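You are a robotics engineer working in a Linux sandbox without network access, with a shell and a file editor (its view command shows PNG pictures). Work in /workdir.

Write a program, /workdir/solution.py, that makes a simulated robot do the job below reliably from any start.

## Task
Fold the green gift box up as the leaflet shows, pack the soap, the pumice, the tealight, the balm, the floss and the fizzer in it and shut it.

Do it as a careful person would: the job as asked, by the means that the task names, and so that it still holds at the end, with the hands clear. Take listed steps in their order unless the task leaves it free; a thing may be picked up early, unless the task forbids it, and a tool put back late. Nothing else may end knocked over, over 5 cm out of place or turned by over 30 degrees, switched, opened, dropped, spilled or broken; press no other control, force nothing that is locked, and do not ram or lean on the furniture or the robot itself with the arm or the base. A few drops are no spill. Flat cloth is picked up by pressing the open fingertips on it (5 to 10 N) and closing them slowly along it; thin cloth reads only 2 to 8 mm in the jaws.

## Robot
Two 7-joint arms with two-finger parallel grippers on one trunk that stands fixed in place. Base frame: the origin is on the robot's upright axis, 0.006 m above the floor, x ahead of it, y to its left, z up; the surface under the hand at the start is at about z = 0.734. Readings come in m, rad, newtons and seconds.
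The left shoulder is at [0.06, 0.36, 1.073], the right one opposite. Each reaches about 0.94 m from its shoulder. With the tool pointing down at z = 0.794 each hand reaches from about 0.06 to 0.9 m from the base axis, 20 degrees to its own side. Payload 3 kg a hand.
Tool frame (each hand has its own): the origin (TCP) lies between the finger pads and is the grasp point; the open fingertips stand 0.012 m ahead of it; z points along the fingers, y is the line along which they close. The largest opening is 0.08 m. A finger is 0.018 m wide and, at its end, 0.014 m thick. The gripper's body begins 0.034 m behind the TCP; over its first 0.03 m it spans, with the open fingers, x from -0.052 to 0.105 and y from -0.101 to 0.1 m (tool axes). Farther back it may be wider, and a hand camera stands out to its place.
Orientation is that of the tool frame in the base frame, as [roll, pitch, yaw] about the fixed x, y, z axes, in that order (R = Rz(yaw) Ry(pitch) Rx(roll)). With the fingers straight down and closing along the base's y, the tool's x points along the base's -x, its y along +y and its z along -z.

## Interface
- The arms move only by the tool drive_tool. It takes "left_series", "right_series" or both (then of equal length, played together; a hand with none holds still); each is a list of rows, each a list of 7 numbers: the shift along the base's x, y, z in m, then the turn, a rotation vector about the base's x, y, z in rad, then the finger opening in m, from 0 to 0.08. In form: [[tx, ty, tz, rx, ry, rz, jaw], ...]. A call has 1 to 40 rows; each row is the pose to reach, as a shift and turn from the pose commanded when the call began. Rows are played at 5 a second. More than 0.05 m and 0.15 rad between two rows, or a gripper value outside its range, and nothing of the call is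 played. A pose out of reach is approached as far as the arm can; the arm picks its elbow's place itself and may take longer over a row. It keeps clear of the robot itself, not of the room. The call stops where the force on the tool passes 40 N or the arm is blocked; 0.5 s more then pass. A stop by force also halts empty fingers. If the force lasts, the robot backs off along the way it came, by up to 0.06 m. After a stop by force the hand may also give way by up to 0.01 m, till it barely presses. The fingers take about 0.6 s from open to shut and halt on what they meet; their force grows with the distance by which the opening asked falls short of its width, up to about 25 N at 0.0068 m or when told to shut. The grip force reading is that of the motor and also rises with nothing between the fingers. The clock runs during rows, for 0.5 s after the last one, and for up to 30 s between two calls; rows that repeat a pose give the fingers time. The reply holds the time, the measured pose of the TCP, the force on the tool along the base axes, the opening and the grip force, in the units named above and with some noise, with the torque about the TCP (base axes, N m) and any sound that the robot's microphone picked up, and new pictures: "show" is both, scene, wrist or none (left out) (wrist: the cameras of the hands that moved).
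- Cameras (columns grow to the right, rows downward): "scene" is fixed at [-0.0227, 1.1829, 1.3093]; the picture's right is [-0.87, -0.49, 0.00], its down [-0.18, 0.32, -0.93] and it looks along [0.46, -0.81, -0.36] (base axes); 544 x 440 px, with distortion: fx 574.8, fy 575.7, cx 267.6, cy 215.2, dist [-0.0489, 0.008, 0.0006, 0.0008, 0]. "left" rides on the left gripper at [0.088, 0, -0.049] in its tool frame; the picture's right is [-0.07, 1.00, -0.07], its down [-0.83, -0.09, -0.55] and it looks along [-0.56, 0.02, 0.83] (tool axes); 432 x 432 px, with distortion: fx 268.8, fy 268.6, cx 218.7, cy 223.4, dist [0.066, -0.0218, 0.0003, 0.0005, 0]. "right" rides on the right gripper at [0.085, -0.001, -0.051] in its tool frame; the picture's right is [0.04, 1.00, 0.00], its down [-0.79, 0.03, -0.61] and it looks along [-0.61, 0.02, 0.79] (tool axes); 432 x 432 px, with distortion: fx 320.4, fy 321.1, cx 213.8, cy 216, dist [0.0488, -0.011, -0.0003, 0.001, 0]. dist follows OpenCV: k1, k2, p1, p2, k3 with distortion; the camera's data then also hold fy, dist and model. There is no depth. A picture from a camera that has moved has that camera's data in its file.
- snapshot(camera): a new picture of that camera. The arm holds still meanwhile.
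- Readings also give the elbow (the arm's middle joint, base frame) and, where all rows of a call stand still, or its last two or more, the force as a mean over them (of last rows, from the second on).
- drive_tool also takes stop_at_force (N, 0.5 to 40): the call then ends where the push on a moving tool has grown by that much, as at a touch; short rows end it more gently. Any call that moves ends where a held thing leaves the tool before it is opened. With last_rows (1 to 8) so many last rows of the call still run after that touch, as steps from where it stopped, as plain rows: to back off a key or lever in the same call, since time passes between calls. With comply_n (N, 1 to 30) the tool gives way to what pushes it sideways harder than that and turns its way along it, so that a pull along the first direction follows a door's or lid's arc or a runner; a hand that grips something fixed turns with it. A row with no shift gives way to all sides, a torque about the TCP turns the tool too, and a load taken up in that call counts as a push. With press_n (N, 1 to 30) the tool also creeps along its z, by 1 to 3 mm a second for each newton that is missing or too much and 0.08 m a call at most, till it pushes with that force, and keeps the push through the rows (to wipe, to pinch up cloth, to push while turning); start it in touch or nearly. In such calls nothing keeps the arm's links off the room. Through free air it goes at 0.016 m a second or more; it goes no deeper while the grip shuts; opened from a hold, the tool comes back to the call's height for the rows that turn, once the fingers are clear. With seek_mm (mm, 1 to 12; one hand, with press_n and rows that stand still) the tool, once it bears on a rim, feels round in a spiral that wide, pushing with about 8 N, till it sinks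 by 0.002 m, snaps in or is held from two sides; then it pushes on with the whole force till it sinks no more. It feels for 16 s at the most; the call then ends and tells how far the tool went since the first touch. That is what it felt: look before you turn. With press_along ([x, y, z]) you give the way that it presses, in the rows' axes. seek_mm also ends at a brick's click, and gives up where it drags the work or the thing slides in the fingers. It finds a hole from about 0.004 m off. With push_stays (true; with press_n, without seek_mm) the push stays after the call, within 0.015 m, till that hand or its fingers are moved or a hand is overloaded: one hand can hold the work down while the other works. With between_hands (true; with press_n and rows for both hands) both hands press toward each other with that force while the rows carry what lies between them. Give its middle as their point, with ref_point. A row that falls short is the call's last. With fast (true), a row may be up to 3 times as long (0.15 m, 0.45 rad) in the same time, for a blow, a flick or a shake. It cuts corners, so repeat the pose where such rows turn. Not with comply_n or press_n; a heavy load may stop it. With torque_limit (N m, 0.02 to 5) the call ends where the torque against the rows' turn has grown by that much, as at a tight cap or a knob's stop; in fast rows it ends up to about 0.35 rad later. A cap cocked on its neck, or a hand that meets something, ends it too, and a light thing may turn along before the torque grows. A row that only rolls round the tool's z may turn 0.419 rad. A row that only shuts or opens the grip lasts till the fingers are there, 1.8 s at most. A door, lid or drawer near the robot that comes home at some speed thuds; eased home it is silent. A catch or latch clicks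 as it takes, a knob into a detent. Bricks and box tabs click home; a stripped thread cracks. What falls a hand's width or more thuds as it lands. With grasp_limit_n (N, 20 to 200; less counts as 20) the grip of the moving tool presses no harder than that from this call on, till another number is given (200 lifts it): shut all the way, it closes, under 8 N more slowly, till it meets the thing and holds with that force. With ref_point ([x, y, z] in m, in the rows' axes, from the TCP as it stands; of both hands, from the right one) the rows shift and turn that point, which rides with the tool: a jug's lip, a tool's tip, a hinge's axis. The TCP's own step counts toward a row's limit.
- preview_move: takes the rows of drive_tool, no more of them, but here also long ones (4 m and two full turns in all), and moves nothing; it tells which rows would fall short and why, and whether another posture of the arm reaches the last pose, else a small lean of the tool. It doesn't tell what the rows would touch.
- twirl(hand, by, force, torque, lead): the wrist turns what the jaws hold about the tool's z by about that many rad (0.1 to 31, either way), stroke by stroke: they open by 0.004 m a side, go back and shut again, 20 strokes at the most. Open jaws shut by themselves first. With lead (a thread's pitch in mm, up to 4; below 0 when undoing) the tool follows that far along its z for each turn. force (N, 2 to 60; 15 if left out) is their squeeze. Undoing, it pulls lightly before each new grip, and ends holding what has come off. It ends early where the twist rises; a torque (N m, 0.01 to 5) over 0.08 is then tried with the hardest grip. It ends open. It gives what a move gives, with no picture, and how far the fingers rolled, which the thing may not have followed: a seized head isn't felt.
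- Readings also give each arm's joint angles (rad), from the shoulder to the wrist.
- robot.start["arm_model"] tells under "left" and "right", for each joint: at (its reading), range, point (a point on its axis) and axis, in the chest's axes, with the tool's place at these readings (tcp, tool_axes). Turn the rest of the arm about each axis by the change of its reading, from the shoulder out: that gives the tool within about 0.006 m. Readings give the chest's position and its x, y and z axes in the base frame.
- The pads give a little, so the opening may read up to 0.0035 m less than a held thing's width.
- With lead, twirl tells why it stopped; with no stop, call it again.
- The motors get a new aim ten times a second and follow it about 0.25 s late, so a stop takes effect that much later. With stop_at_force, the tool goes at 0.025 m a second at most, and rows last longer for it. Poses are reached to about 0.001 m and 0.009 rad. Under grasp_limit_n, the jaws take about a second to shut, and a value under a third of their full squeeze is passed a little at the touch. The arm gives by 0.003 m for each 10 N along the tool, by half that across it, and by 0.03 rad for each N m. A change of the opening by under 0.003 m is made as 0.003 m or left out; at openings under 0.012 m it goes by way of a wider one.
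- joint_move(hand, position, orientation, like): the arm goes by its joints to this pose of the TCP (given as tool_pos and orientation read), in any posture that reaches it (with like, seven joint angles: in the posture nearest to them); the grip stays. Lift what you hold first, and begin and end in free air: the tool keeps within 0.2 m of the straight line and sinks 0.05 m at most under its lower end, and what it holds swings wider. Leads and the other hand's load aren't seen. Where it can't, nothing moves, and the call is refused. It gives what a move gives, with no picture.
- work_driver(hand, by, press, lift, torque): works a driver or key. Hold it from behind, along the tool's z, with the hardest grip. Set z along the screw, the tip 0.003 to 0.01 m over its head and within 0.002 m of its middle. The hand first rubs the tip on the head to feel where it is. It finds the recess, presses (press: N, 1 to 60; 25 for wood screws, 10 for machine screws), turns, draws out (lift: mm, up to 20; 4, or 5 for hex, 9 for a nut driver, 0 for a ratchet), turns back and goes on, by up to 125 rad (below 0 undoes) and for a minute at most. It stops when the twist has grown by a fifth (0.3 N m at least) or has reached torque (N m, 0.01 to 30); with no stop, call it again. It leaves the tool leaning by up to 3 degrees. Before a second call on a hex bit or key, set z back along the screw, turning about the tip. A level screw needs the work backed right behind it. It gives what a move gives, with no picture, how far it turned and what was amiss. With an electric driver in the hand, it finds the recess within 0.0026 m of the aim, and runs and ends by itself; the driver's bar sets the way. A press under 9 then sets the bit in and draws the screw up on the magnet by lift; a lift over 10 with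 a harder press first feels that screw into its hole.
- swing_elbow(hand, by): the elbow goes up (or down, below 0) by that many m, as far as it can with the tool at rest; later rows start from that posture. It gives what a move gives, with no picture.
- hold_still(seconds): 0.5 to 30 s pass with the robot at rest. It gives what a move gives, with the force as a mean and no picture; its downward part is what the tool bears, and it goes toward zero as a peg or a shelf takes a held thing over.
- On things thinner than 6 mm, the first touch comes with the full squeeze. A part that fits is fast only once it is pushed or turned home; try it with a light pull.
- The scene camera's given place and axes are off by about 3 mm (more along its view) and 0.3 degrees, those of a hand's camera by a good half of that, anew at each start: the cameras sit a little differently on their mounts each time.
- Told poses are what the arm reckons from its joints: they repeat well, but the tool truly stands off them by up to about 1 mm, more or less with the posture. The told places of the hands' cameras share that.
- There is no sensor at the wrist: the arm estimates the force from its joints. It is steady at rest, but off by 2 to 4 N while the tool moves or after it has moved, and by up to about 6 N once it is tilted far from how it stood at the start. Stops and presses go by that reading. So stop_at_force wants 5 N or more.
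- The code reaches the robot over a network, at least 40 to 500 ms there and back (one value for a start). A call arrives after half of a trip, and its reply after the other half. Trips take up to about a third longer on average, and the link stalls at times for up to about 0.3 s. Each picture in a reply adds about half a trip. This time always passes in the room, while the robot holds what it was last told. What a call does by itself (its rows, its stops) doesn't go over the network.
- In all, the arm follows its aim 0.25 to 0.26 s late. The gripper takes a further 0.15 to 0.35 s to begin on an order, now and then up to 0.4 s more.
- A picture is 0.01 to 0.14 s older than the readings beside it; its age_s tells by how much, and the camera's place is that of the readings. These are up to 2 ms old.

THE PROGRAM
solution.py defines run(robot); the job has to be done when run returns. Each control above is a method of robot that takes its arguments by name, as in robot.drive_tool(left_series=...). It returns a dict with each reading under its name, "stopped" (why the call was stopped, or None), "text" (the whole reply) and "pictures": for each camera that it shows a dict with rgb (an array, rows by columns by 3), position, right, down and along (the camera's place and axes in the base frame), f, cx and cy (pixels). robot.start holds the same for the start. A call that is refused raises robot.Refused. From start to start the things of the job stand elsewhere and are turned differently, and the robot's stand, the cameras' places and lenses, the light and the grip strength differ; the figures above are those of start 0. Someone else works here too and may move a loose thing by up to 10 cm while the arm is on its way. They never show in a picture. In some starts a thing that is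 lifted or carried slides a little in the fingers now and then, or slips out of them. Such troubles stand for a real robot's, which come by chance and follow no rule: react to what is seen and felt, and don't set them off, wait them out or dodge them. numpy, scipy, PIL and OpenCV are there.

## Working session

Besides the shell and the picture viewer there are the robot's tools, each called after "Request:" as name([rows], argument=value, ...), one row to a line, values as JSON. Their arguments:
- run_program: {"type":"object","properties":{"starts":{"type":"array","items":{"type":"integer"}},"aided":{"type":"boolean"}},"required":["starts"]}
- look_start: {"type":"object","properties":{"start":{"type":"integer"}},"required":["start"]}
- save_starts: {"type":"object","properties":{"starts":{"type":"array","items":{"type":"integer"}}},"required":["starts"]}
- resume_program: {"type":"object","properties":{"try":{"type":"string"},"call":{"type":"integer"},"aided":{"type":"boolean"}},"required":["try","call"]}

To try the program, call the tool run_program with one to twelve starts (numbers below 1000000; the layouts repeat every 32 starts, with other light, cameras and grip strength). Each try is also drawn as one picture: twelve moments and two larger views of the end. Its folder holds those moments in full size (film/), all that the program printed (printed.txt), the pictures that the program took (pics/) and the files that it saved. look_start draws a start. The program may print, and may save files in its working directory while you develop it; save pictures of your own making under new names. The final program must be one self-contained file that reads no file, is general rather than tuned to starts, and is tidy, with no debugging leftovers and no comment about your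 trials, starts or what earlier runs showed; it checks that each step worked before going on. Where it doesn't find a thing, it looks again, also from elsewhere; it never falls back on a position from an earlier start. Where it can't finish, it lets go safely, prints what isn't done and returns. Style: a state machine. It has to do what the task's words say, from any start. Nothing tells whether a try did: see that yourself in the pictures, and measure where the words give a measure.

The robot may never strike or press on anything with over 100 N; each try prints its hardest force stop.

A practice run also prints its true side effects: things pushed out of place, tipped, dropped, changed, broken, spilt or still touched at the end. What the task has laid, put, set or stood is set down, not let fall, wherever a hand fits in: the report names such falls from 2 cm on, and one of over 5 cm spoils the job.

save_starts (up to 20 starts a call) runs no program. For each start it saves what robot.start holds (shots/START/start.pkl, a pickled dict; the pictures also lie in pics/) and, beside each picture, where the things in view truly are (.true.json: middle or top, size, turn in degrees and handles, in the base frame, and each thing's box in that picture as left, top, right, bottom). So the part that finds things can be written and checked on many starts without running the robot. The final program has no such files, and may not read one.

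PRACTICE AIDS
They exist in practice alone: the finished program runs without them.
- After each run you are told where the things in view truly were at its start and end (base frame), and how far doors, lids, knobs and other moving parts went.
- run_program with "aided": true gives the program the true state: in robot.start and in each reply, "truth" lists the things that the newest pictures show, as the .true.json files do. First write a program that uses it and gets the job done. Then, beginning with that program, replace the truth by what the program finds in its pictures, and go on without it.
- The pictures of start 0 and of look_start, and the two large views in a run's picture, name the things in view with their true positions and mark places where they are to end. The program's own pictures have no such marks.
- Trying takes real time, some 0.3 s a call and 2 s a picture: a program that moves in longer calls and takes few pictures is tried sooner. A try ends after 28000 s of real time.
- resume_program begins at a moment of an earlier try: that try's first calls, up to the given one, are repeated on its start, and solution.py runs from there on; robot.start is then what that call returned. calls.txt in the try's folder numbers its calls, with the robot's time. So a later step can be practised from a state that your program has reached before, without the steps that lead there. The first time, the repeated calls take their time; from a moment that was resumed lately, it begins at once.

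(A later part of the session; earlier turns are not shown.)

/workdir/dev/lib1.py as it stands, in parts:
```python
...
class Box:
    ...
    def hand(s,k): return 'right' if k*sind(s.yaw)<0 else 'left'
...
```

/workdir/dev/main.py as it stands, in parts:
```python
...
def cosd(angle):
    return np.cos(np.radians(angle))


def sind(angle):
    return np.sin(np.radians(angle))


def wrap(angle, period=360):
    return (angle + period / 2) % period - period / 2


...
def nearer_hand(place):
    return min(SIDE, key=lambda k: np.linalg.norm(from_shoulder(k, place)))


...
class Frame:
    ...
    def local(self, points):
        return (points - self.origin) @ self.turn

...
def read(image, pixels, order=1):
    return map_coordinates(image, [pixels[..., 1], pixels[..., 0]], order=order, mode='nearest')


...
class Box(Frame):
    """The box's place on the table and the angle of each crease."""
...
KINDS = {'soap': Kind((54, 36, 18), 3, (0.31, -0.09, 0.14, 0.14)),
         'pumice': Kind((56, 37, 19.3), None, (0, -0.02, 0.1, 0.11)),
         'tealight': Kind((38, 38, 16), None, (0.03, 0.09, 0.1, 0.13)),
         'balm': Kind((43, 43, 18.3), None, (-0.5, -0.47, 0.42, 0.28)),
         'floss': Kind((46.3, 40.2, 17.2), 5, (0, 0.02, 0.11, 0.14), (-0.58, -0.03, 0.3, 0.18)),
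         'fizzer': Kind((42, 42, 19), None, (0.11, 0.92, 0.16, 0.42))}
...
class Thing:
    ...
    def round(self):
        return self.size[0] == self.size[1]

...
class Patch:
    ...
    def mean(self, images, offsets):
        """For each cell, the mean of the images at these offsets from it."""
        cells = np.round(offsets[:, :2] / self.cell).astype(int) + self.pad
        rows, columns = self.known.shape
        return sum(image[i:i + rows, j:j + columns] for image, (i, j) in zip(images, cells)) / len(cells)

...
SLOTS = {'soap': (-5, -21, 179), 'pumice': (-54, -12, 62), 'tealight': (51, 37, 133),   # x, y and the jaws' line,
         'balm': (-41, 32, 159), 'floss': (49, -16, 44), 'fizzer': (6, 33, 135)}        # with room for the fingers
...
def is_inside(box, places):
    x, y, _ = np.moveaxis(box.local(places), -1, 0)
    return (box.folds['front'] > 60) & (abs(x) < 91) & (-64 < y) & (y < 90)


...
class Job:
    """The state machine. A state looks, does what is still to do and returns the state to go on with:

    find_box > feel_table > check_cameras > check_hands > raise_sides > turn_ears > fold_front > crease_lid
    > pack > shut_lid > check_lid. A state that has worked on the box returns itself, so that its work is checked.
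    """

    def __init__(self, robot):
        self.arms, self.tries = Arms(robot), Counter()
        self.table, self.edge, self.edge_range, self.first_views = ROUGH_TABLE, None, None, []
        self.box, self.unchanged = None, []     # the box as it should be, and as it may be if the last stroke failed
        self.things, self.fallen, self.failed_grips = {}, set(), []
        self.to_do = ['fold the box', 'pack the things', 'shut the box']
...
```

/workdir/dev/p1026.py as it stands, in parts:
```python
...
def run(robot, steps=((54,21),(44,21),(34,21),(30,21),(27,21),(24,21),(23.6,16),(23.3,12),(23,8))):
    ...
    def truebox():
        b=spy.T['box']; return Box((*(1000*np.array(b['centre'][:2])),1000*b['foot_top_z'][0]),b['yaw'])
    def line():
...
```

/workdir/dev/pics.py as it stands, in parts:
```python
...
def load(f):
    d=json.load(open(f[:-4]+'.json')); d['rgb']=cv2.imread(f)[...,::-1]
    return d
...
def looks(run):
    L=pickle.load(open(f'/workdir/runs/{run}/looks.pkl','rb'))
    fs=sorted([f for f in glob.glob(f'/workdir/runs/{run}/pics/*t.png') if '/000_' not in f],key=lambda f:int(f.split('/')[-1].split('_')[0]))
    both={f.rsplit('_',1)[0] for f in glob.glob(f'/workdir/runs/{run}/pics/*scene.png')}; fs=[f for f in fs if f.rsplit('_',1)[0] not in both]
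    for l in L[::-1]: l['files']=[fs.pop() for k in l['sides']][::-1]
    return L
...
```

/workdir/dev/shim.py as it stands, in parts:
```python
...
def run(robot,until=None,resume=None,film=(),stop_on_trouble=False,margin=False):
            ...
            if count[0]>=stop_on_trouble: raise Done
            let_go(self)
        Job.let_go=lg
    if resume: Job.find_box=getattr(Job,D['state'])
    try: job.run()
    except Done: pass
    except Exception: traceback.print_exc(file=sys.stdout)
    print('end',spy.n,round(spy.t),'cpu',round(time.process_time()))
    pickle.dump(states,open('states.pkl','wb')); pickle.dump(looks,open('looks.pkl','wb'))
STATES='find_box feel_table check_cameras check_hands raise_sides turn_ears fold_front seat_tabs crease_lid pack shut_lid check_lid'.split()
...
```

View /tmp/m.png

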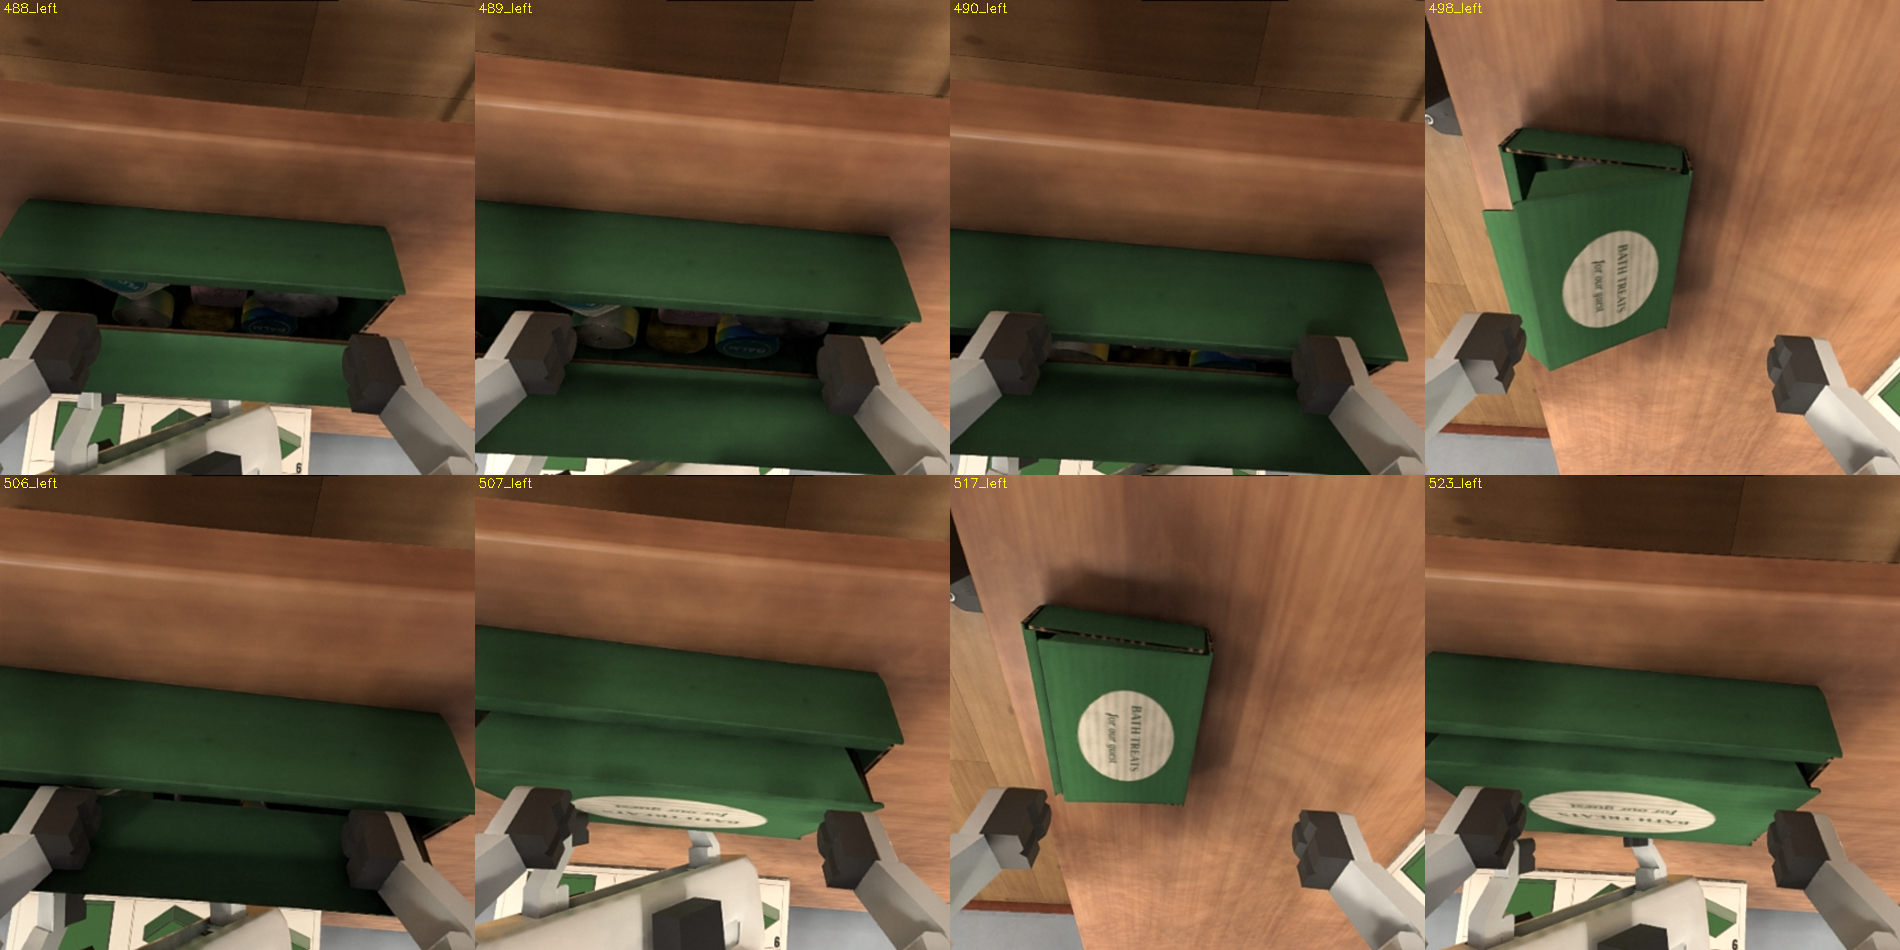

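```bash
cd /workdir/dev; cat > corners.py <<'E'
import pickle,glob,re,sys
from main import *
rows=[]
for f in sorted(glob.glob('/workdir/runs/*/looks.pkl')):
    if f[14:17] not in sys.argv[1:]: continue
    L=[l for l in pickle.load(open(f,'rb')) if all(n in l['fresh'] for n in KINDS) and 'box' in l['fresh']]
    l=L[-1]; T=l['T']; b=T['box']; B=Box((*(1000*np.array(b['centre'][:2])),1000*b['foot_top_z'][0]),b['yaw']); o={}
    for n in ('floss','soap'):
        t=T[n]; c=B.local(1000*np.array(t['centre'])); a=t['yaw']-B.yaw; s=500*np.array(t['size'])
        o[n]=(c[1]-abs(s[0]*sind(a))-abs(s[1]*cosd(a)),c[0]+abs(s[0]*cosd(a))+abs(s[1]*sind(a)),c[0],c[1],wrap(a,180),2*s[0],2*s[1])
    log=open(f.replace('looks.pkl','log.txt')).read(); m=re.findall(r'saw flos.*\n  slot \[(.*)\] room (\S+)',log)
    rows.append((o['floss'][0],f"{f[14:17]}/{f.split('/')[3][9:]} floss y{o['floss'][0]:.1f} x{o['floss'][1]:.1f} at {np.round(o['floss'][2:]).astype(int)} slot {np.fromstring(m[-1][0],sep=' ').round() if m else ''} soap {o['soap'][0]:.1f}",o))
rows.sort(key=lambda r:r[0])
for r in rows[:10]: print(r[1])
for n,i in (('floss',0),('floss',1),('soap',0)): print(n,i,np.percentile([r[2][n][i] for r in rows],[0,10,50,90,100]).round(1),len(rows))
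E
python corners.py 074 075 077 083 085 090; sed -n 1,75p ../src/c_things.py; grep -n "outline(" ../src/*.py | cut -c1-150; cat lay2.py | head -50
```

```text
083/326 floss y-52.9 x78.7 at [ 47 -21 -47  48  42] slot [ 0. -1.] soap -49.6
075/106 floss y-52.2 x84.4 at [ 52 -19 -48  50  43] slot [ 0. -1.] soap -47.0
075/103 floss y-51.5 x86.3 at [ 56 -21 -49  46  40] slot [0. 0.] soap -50.2
090/1026 floss y-51.4 x81.9 at [ 51 -20 -45  47  41] slot [ 0. -1.] soap -47.5
075/267 floss y-51.3 x86.1 at [ 54 -19 -46  49  43] slot [-0. -0.] soap -49.6
090/1030 floss y-50.9 x81.8 at [ 50 -19 -46  48  42] slot [0. 0.] soap -49.0
085/358 floss y-50.7 x80.4 at [ 49 -19 -47  48  42] slot [ 0. -1.] soap -49.8
085/342 floss y-50.7 x80.2 at [ 47 -18 -46  50  43] slot [0. 0.] soap -49.8
074/66 floss y-50.3 x82.4 at [ 51 -19 -46  47  41] slot [ 0. -1.] soap -48.1
074/90 floss y-50.0 x81.4 at [ 49 -17 -46  49  43] slot [ 0. -0.] soap -50.5
floss 0 [-52.9 -50.9 -46.7 -44.7 -43.6] 50
floss 1 [76.1 77.5 80.  82.  86.3] 50
soap 0 [-50.6 -49.9 -48.6 -46.7 -45.6] 50
# ---------------------------------------------------------------- seeing the things

@dataclass
class Kind:
    size: tuple         # length, width, height
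    corner: float       # radius of the corners seen from above; None for an oval or a disc
    rim: tuple          # log(red / green) and log(green / blue) near the rim, and how far each strays
    core: tuple = None  # the same for a label in the middle


KINDS = {'soap': Kind((54, 36, 18), 3, (0.31, -0.09, 0.14, 0.14)),
         'pumice': Kind((56, 37, 19.3), None, (0, -0.02, 0.1, 0.11)),
         'tealight': Kind((38, 38, 16), None, (0.03, 0.09, 0.1, 0.13)),
         'balm': Kind((43, 43, 18.3), None, (-0.5, -0.47, 0.42, 0.28)),
         'floss': Kind((46.3, 40.2, 17.2), 5, (0, 0.02, 0.11, 0.14), (-0.58, -0.03, 0.3, 0.18)),
         'fizzer': Kind((42, 42, 19), None, (0.11, 0.92, 0.16, 0.42))}
GOOD_MATCH, GOOD_OUTLINE = 0.42, 0.6
FACES = ((0, 1, 2), (0, 2, 1), (1, 2, 0))   # which sizes lie along, across and upright: flat, on edge, on end


@dataclass
class Thing:
    name: str
    place: np.ndarray   # the middle of its foot
    yaw: float = 0.0    # the direction of its length
    scale: float = 1.0
    face: tuple = FACES[0]
    plain: bool = False     # known by its outline alone, as when it lies upside down
    score: float = 0.0

    @property
    def size(self):
        return np.take(KINDS[self.name].size, self.face) * vec(self.scale, self.scale, 1)

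    @property
    def flat(self):
        return self.face == FACES[0]

    @property
    def round(self):
        return self.size[0] == self.size[1]

    def outline(self, count=48):
        """Evenly spread points round its foot, and the normals there."""
        half, corner = self.size[:2] / 2, KINDS[self.name].corner if self.flat else 3
        turn = np.arange(1, 362, 2)
        ring = np.c_[cosd(turn), sind(turn)]
        ring = ring * half if corner is None else np.sign(ring) * (half - corner) + corner * ring
        way = np.r_[0, np.cumsum(np.linalg.norm(np.diff(ring, axis=0), axis=1))]
        marks = (np.arange(count) + 0.5) * way[-1] / count
        before, after = (np.column_stack([np.interp(marks + by, way, values) for values in ring.T]) @ rz(self.yaw).T[:2]
                         for by in (-0.3, 0.3))
        return self.place + (before + after) / 2, np.cross(unit(after - before), (0, 0, 1))

    def distance(self, points):
        """How far the points lie outside of it, seen from above."""
        ring, normals = self.outline(24)
        return np.max(points @ normals.T - np.sum(ring * normals, 1), -1)

    def contrast(self, view):
        """How well the view shows the outline of its top and the near side of its foot."""
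        ring, normals = self.outline()
        near = np.clip(3 * np.sum(unit(view.eye - ring) * normals, 1), 0, 0.7)
        points, normals = np.r_[ring + (0, 0, self.size[2]), ring], np.r_[normals, normals]
        inner, outer = view.project(points - 1.4 * normals), view.project(points + 0.6 * normals)
        rise = np.column_stack([read(image, inner) - read(image, outer) for image in np.moveaxis(view.colour, 2, 0)])
        sharp = np.tanh(np.linalg.norm(rise * WEIGHTS, axis=1) / 0.5) * view.shows(outer)
        return np.mean(sharp * np.r_[np.ones(len(ring)), near])

    def snapped(self, views, scale=None):
        """The thing moved onto the sharpest outline close by, and scaled to it unless its scale is given."""
        def moved(by):
            return replace(self, place=self.place + (*by[:2], 0), yaw=self.yaw + 3 * by[2],
                           scale=scale or np.clip(1 + 0.03 * by[3], 0.9, 1.1))

../src/c_things.py:43:    def outline(self, count=48):
../src/c_things.py:57:        ring, normals = self.outline(24)
../src/c_things.py:62:        ring, normals = self.outline()
../src/c_things.py:130:            ring, normals = replace(model, yaw=yaw, scale=scale).outline(32)
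../src/f_handling.py:30:    return np.ptp(thing.outline()[0] @ rz(heading)[:, 1])
../src/f_handling.py:67:        ring, low, high = (places[:, None] + points for points in (laid.outline(24)[0], fingers(q, 8), fingers(q, 26)))
../src/g_job.py:303:        return thing.flat and thing.place[2] < self.table + 6 and room_for_lid(self.box, thing.outline()[0]) > -2
from lay import *
order=['soap','pumice','tealight','balm','floss','fizzer']
rng=np.random.default_rng(); t=time.time(); res=[]
while time.time()-t<420:
    if len(res)>40 and rng.random()<0.6:
        _,long,x=res[rng.integers(min(len(res),10))]; x=x.copy(); i,j=rng.choice(6,2,replace=False)
        if rng.random()<.6: x[3*i:3*i+2],x[3*j:3*j+2]=x[3*j:3*j+2].copy(),x[3*i:3*i+2].copy()
        x[3*i+2]+=rng.integers(4)*np.pi/4
        if rng.random()<.3: long=[n for n in ('soap','floss') if rng.random()<0.4]
    else:
        long=[n for n in ('soap','floss') if rng.random()<0.4]
        P=rng.permutation([(-58,4),(58,4),(-28,-28),(28,-28),(-28,35),(28,35)] if rng.random()<.5 else [(-50,-25),(0,-25),(50,-25),(-50,30),(0,30),(50,30)])
        x=np.r_[np.c_[P,rng.integers(4,size=6)*np.pi/4+.02].ravel(),-10]
    sc=np.r_[np.tile([1,1,.04],6),1]
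    r=minimize(lambda y:-y[-1]*10,x/sc,jac=lambda y:-10*np.eye(19)[-1],constraints=dict(type='ineq',fun=lambda y:cons(y*sc,order,long,0)),method='SLSQP',options=dict(maxiter=30))
    x=r.x*sc; x[-1]=0; x[-1]=cons(x,order,long,0).min()
    if all(abs(x[-1]-q[0])>.02 for q in res[:10]): res.append((x[-1],long,x)); res.sort(key=lambda r:-r[0])
print(len(res))
for r in res[:3]: print(round(r[0],1),r[1],[(n,*np.round(r[2][3*i:3*i+2]).astype(int).tolist(),int(np.degrees(r[2][3*i+2]+(0 if n in r[1] else np.pi/2))%180)) for i,n in enumerate(order)])
```

```bash
cd /workdir/dev; cat > placed.py <<'E'
import pickle,glob,re,sys
from main import *
from collections import defaultdict
np.set_printoptions(precision=1,suppress=True,linewidth=200)
D=defaultdict(list); ex=[]
for f in sorted(glob.glob('/workdir/runs/*/looks.pkl')):
    if f[14:17] not in sys.argv[1:]: continue
    log=open(f.replace('looks.pkl','log.txt')).read(); first={}; last={}; hand={}; est={}
    for l in pickle.load(open(f,'rb')):
        T=l['T']
        if 'box' not in T or l['box'] is None: continue
        b=T['box']; B=Box((*(1000*np.array(b['centre'][:2])),1000*b['foot_top_z'][0]),b['yaw'],l['box'].folds)
        for n in KINDS:
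            if n not in l['fresh']: continue
            p=1000*np.array(T[n]['centre'])
            if not is_inside(B,p): hand[n]=nearer_hand(p); first.pop(n,0)
            elif 'box' in l['fresh']: last[n]=B.local(p)[:2]; first.setdefault(n,last[n])
    for n in KINDS:
        m=re.findall(r'saw '+n[:4]+r'.*\n  slot \[(.*)\] room (\S+)',log); plan=np.fromstring(m[-1][0],sep=' ')+SLOTS[n][:2]
        D[n,hand[n]].append(np.r_[first[n]-plan,last[n]-first[n],float(m[-1][1])])
for key in sorted(D,key=lambda k:list(KINDS).index(k[0])):
    a=np.array(D[key]); print(key,len(a),'set',a[:,:2].mean(0),'sd',a[:,:2].std(0),'max',abs(a[:,:2]).max(0),'| later',a[:,2:4].mean(0),'sd',a[:,2:4].std(0),'max',abs(a[:,2:4]).max(0),'room',np.percentile(a[:,4],[0,50]))
E
python placed.py 074 075 077 083 085 090; cat lay.py | head -60
```

```text
('soap', 1) 24 set [ 0.1 -0.2] sd [1.1 0.8] max [2.9 1.7] | later [ 0.2 -0.5] sd [0.6 0.8] max [1.9 2.1] room [3.7 4.2]
('soap', -1) 26 set [ 0.1 -0.6] sd [1.5 1.2] max [3.1 3.3] | later [ 0.1 -0.3] sd [0.9 0.8] max [2.  2.1] room [3.7 4.4]
('pumice', 1) 29 set [0.4 0. ] sd [1.1 0.9] max [1.8 1.9] | later [ 0.  -1.6] sd [0.7 1. ] max [1.7 3. ] room [3.7 4. ]
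('pumice', -1) 21 set [ 0.4 -0.2] sd [1.2 0.8] max [2.7 2. ] | later [ 0.3 -1.5] sd [0.9 0.9] max [1.9 2.2] room [3. 4.]
('tealight', 1) 21 set [-0.1 -0.4] sd [1.2 0.7] max [2.1 1.5] | later [ 1.  -0.6] sd [2. 2.] max [8.9 8. ] room [3.9 4.1]
('tealight', -1) 29 set [-0.8 -0.5] sd [1.  0.8] max [2.7 2.2] | later [ 0.5 -0.8] sd [0.8 0.8] max [2.9 3. ] room [3.7 4.1]
('balm', -1) 21 set [-0.1 -0.6] sd [1.  0.8] max [1.9 2.3] | later [-0.1 -0.4] sd [0.6 0.9] max [1.6 2. ] room [3.2 3.8]
('balm', 1) 29 set [ 0.2 -0.3] sd [1.  0.6] max [2.7 2. ] | later [ 0.  -0.4] sd [0.5 0.7] max [1.6 2. ] room [3.1 3.8]
('floss', -1) 25 set [ 0.8 -0.8] sd [1.5 1. ] max [3.3 3.2] | later [ 0.3 -0.3] sd [0.7 0.9] max [1.4 2. ] room [1.8 3.7]
('floss', 1) 25 set [ 0.4 -0.5] sd [1.5 1.2] max [4.6 3. ] | later [ 0.5 -0.9] sd [1.3 1.4] max [6.2 5.7] room [1.5 3.2]
('fizzer', -1) 30 set [-0.2 -0.7] sd [1.1 0.9] max [2.7 2.6] | later [ 0.2 -0.6] sd [0.9 0.7] max [4.4 2.1] room [0.1 3.8]
('fizzer', 1) 20 set [-0.9 -0.4] sd [1.2 0.7] max [2.8 1.9] | later [ 0.2 -0.4] sd [0.6 0.5] max [1.6 1.1] room [0.7 3.5]
import numpy as np, sys, time, pickle
from scipy.optimize import minimize
TH=np.arange(72)*2*np.pi/72; U=np.c_[np.cos(TH),np.sin(TH)]
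IT={'soap':(28.5,19,5),'pumice':(29.5,19.7,-1),'floss':(24.6,21.2,6),'tealight':(20,20,20),'balm':(22.6,22.6,22.6),'fizzer':(22,22,22)}
def sup(c,a,A,B,r):
    u,v=np.cos(TH-a),np.sin(TH-a)
    return U@c+(np.hypot(A*u,B*v) if r<0 else (A-r)*np.abs(u)+(B-r)*np.abs(v)+r)
def dist(p,q): return np.max(-(p+np.roll(q,36)))
EARS=[sup(np.array([k*70,75.]),0,24,15.5,0) for k in (-1,1)]
def cons(x,order,long,drop):
    S=[];F=[];out=[]
    for i,n in enumerate(order):
        c,a=x[3*i:3*i+2],x[3*i+2]; A,B,r=IT[n]; s=sup(c,a,A,B,r)
        ga,w=(a,A) if n in long else (a+np.pi/2,B); d=np.array([np.cos(ga),np.sin(ga)])
        out+=[85-s[0],85-s[36],52.3-s[54],59.5-s[18]]
        for k in (-1,1):
            lo=sup(c+k*d*(w+8),ga,8,9,2); hi=sup(c+k*d*(w+11),ga,11,10,2)
            out+=[89-hi[0],89-hi[36],55.5-hi[54],74-lo[18]]+[dist(hi,e) for e in EARS]
            if i<6-drop: out+=[dist(lo,t) for t in S]
        out+=[dist(s,t) for t in S]; S.append(s)
    return np.array(out)-x[-1]
if __name__=='__main__':
    drop=int(sys.argv[1]); rng=np.random.default_rng(); t=time.time(); res=[]
    while time.time()-t<float(sys.argv[2]):
        if res and rng.random()<0.6:
            _,order,long,x=res[rng.integers(min(len(res),8))]; order=list(order); x=x.copy(); i,j=rng.choice(6,2,replace=False)
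            m=rng.integers(3)
            if m<2: order[i],order[j]=order[j],order[i]
            if m==1: x[3*i:3*i+3],x[3*j:3*j+3]=x[3*j:3*j+3].copy(),x[3*i:3*i+3].copy()
            x[3*i+2]+=rng.integers(4)*np.pi/4
        else:
            order=list(rng.permutation(list(IT))); long=[n for n in ('soap','floss') if rng.random()<0.4]
            P=rng.permutation([(-58,4),(58,4),(-28,-28),(28,-28),(-28,35),(28,35)] if rng.random()<.5 else [(-50,-25),(0,-25),(50,-25),(-50,30),(0,30),(50,30)])
            x=np.r_[np.c_[P,rng.integers(4,size=6)*np.pi/4+.02].ravel(),-10]
        sc=np.r_[np.tile([1,1,.04],6),1]
        r=minimize(lambda y:-y[-1]*10,x/sc,jac=lambda y:-10*np.eye(19)[-1],constraints=dict(type='ineq',fun=lambda y:cons(y*sc,order,long,drop)),method='SLSQP',options=dict(maxiter=30))
        x=r.x*sc; x[-1]=0; x[-1]=cons(x,order,long,drop).min(); res.append((x[-1],[str(o) for o in order],long,x)); res.sort(key=lambda r:-r[0])
    print('drop',drop,len(res))
    for r in res[:3]: print(round(r[0],1),r[2],[(n,*np.round(r[3][3*i:3*i+2]).astype(int).tolist(),int(np.degrees(r[3][3*i+2]+(0 if n in r[2] else np.pi/2))%180)) for i,n in enumerate(r[1])])
```

```bash
cd /workdir/dev; cat > corners2.py <<'E'
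import pickle,glob,re,sys
from main import *
from collections import defaultdict
np.set_printoptions(precision=1,suppress=True,linewidth=200)
D=defaultdict(list)
def ext(n,c,a,s):
    hy,hx=((abs(s[0]*sind(a))+abs(s[1]*cosd(a)),abs(s[0]*cosd(a))+abs(s[1]*sind(a))) if KINDS[n].corner else (np.hypot(s[0]*sind(a),s[1]*cosd(a)),np.hypot(s[0]*cosd(a),s[1]*sind(a))))
    return np.array([c[1]-hy+52.3,86.5-abs(c[0])-hx])
for f in sorted(glob.glob('/workdir/runs/*/looks.pkl')):
    if f[14:17] not in sys.argv[1:]: continue
    S=pickle.load(open(f.replace('looks','states'),'rb')); N=min(n for n,s in S.items() if s['state']=='shut_lid'); J=pickle.loads(S[N]['job'])
    l=[l for l in pickle.load(open(f,'rb')) if l['n']<=N][-1]; T=l['T']
    b=T['box']; B=Box((*(1000*np.array(b['centre'][:2])),1000*b['foot_top_z'][0]),b['yaw'])
    for n in KINDS:
        t=T[n]; e=J['things'][n]
        D[n].append(np.r_[ext(n,B.local(1000*np.array(t['centre'])),t['yaw']-B.yaw,500*np.array(t['size'])),ext(n,J['box'].local(e.place),e.yaw-J['box'].yaw,e.size/2)])
for n,a in D.items():
    a=np.array(a); d=a[:,2:]-a[:,:2]; print(n,'front',np.percentile(a[:,0],[0,10,50]),'side',np.percentile(a[:,1],[0,10,50]),'seen-true',d.mean(0),d.std(0),d.max(0))
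a=np.array(D['floss']); print(a[np.argsort(a[:,:2].min(1))[:8]])
E
python corners2.py 074 075 077 083 085 090; grep -l "nudge" ../runs/*/detail.txt
```

```text
soap front [1.7 2.7 4. ] side [58.7 60.  63.1] seen-true [0.2 0.1] [0.8 1.1] [1.9 2.8]
pumice front [16.3 19.  20.2] side [3.5 4.8 6.8] seen-true [0.1 0.6] [0.6 1.2] [1.9 2.6]
tealight front [64.7 66.5 68.6] side [15.6 16.7 18.2] seen-true [-0.3 -0.2] [0.6 1.1] [1.1 2.3]
balm front [59.  61.7 63.1] side [22.5 23.1 24.6] seen-true [-0.6  2.3] [1.5 2.3] [2.1 6.6]
floss front [0.9 2.4 6.1] side [0.4 4.6 7.1] seen-true [ 0.8 -0.2] [0.8 1.4] [2.3 2.4]
fizzer front [60.2 62.1 64.5] side [53.1 58.7 60.6] seen-true [-0.3 -0.1] [0.5 1.1] [1.  2.4]
[[1.  0.4 1.9 2.8]
 [0.9 4.6 1.5 2.7]
 [1.4 4.7 2.5 4.3]
 [2.  4.1 3.5 6.3]
 [2.1 2.1 3.8 4.3]
 [2.4 7.7 3.1 5.8]
 [2.5 3.5 3.6 3.3]
 [2.6 6.1 3.1 4.4]]
../runs/071_start45/detail.txt
../runs/072_start45/detail.txt
../runs/073_start45/detail.txt
```

```bash
cd /workdir; wc -l src/*; cat dev/mk dev/use
```

```text
  232 src/a_geometry.py
  235 src/b_box.py
  170 src/c_things.py
  122 src/d_arms.py
  307 src/e_strokes.py
  112 src/f_handling.py
  500 src/g_job.py
 1678 total
#!/bin/bash
cd /workdir; cat src/[a-z]_*.py > dev/main.py
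#!/bin/bash
cd /workdir; dev/mk
printf "import sys; sys.path.insert(0,'/workdir/dev')\nimport shim\ndef run(robot): shim.run(robot,%s)\n" "$1" > solution.py
cd dev; python -c "import shim"
```

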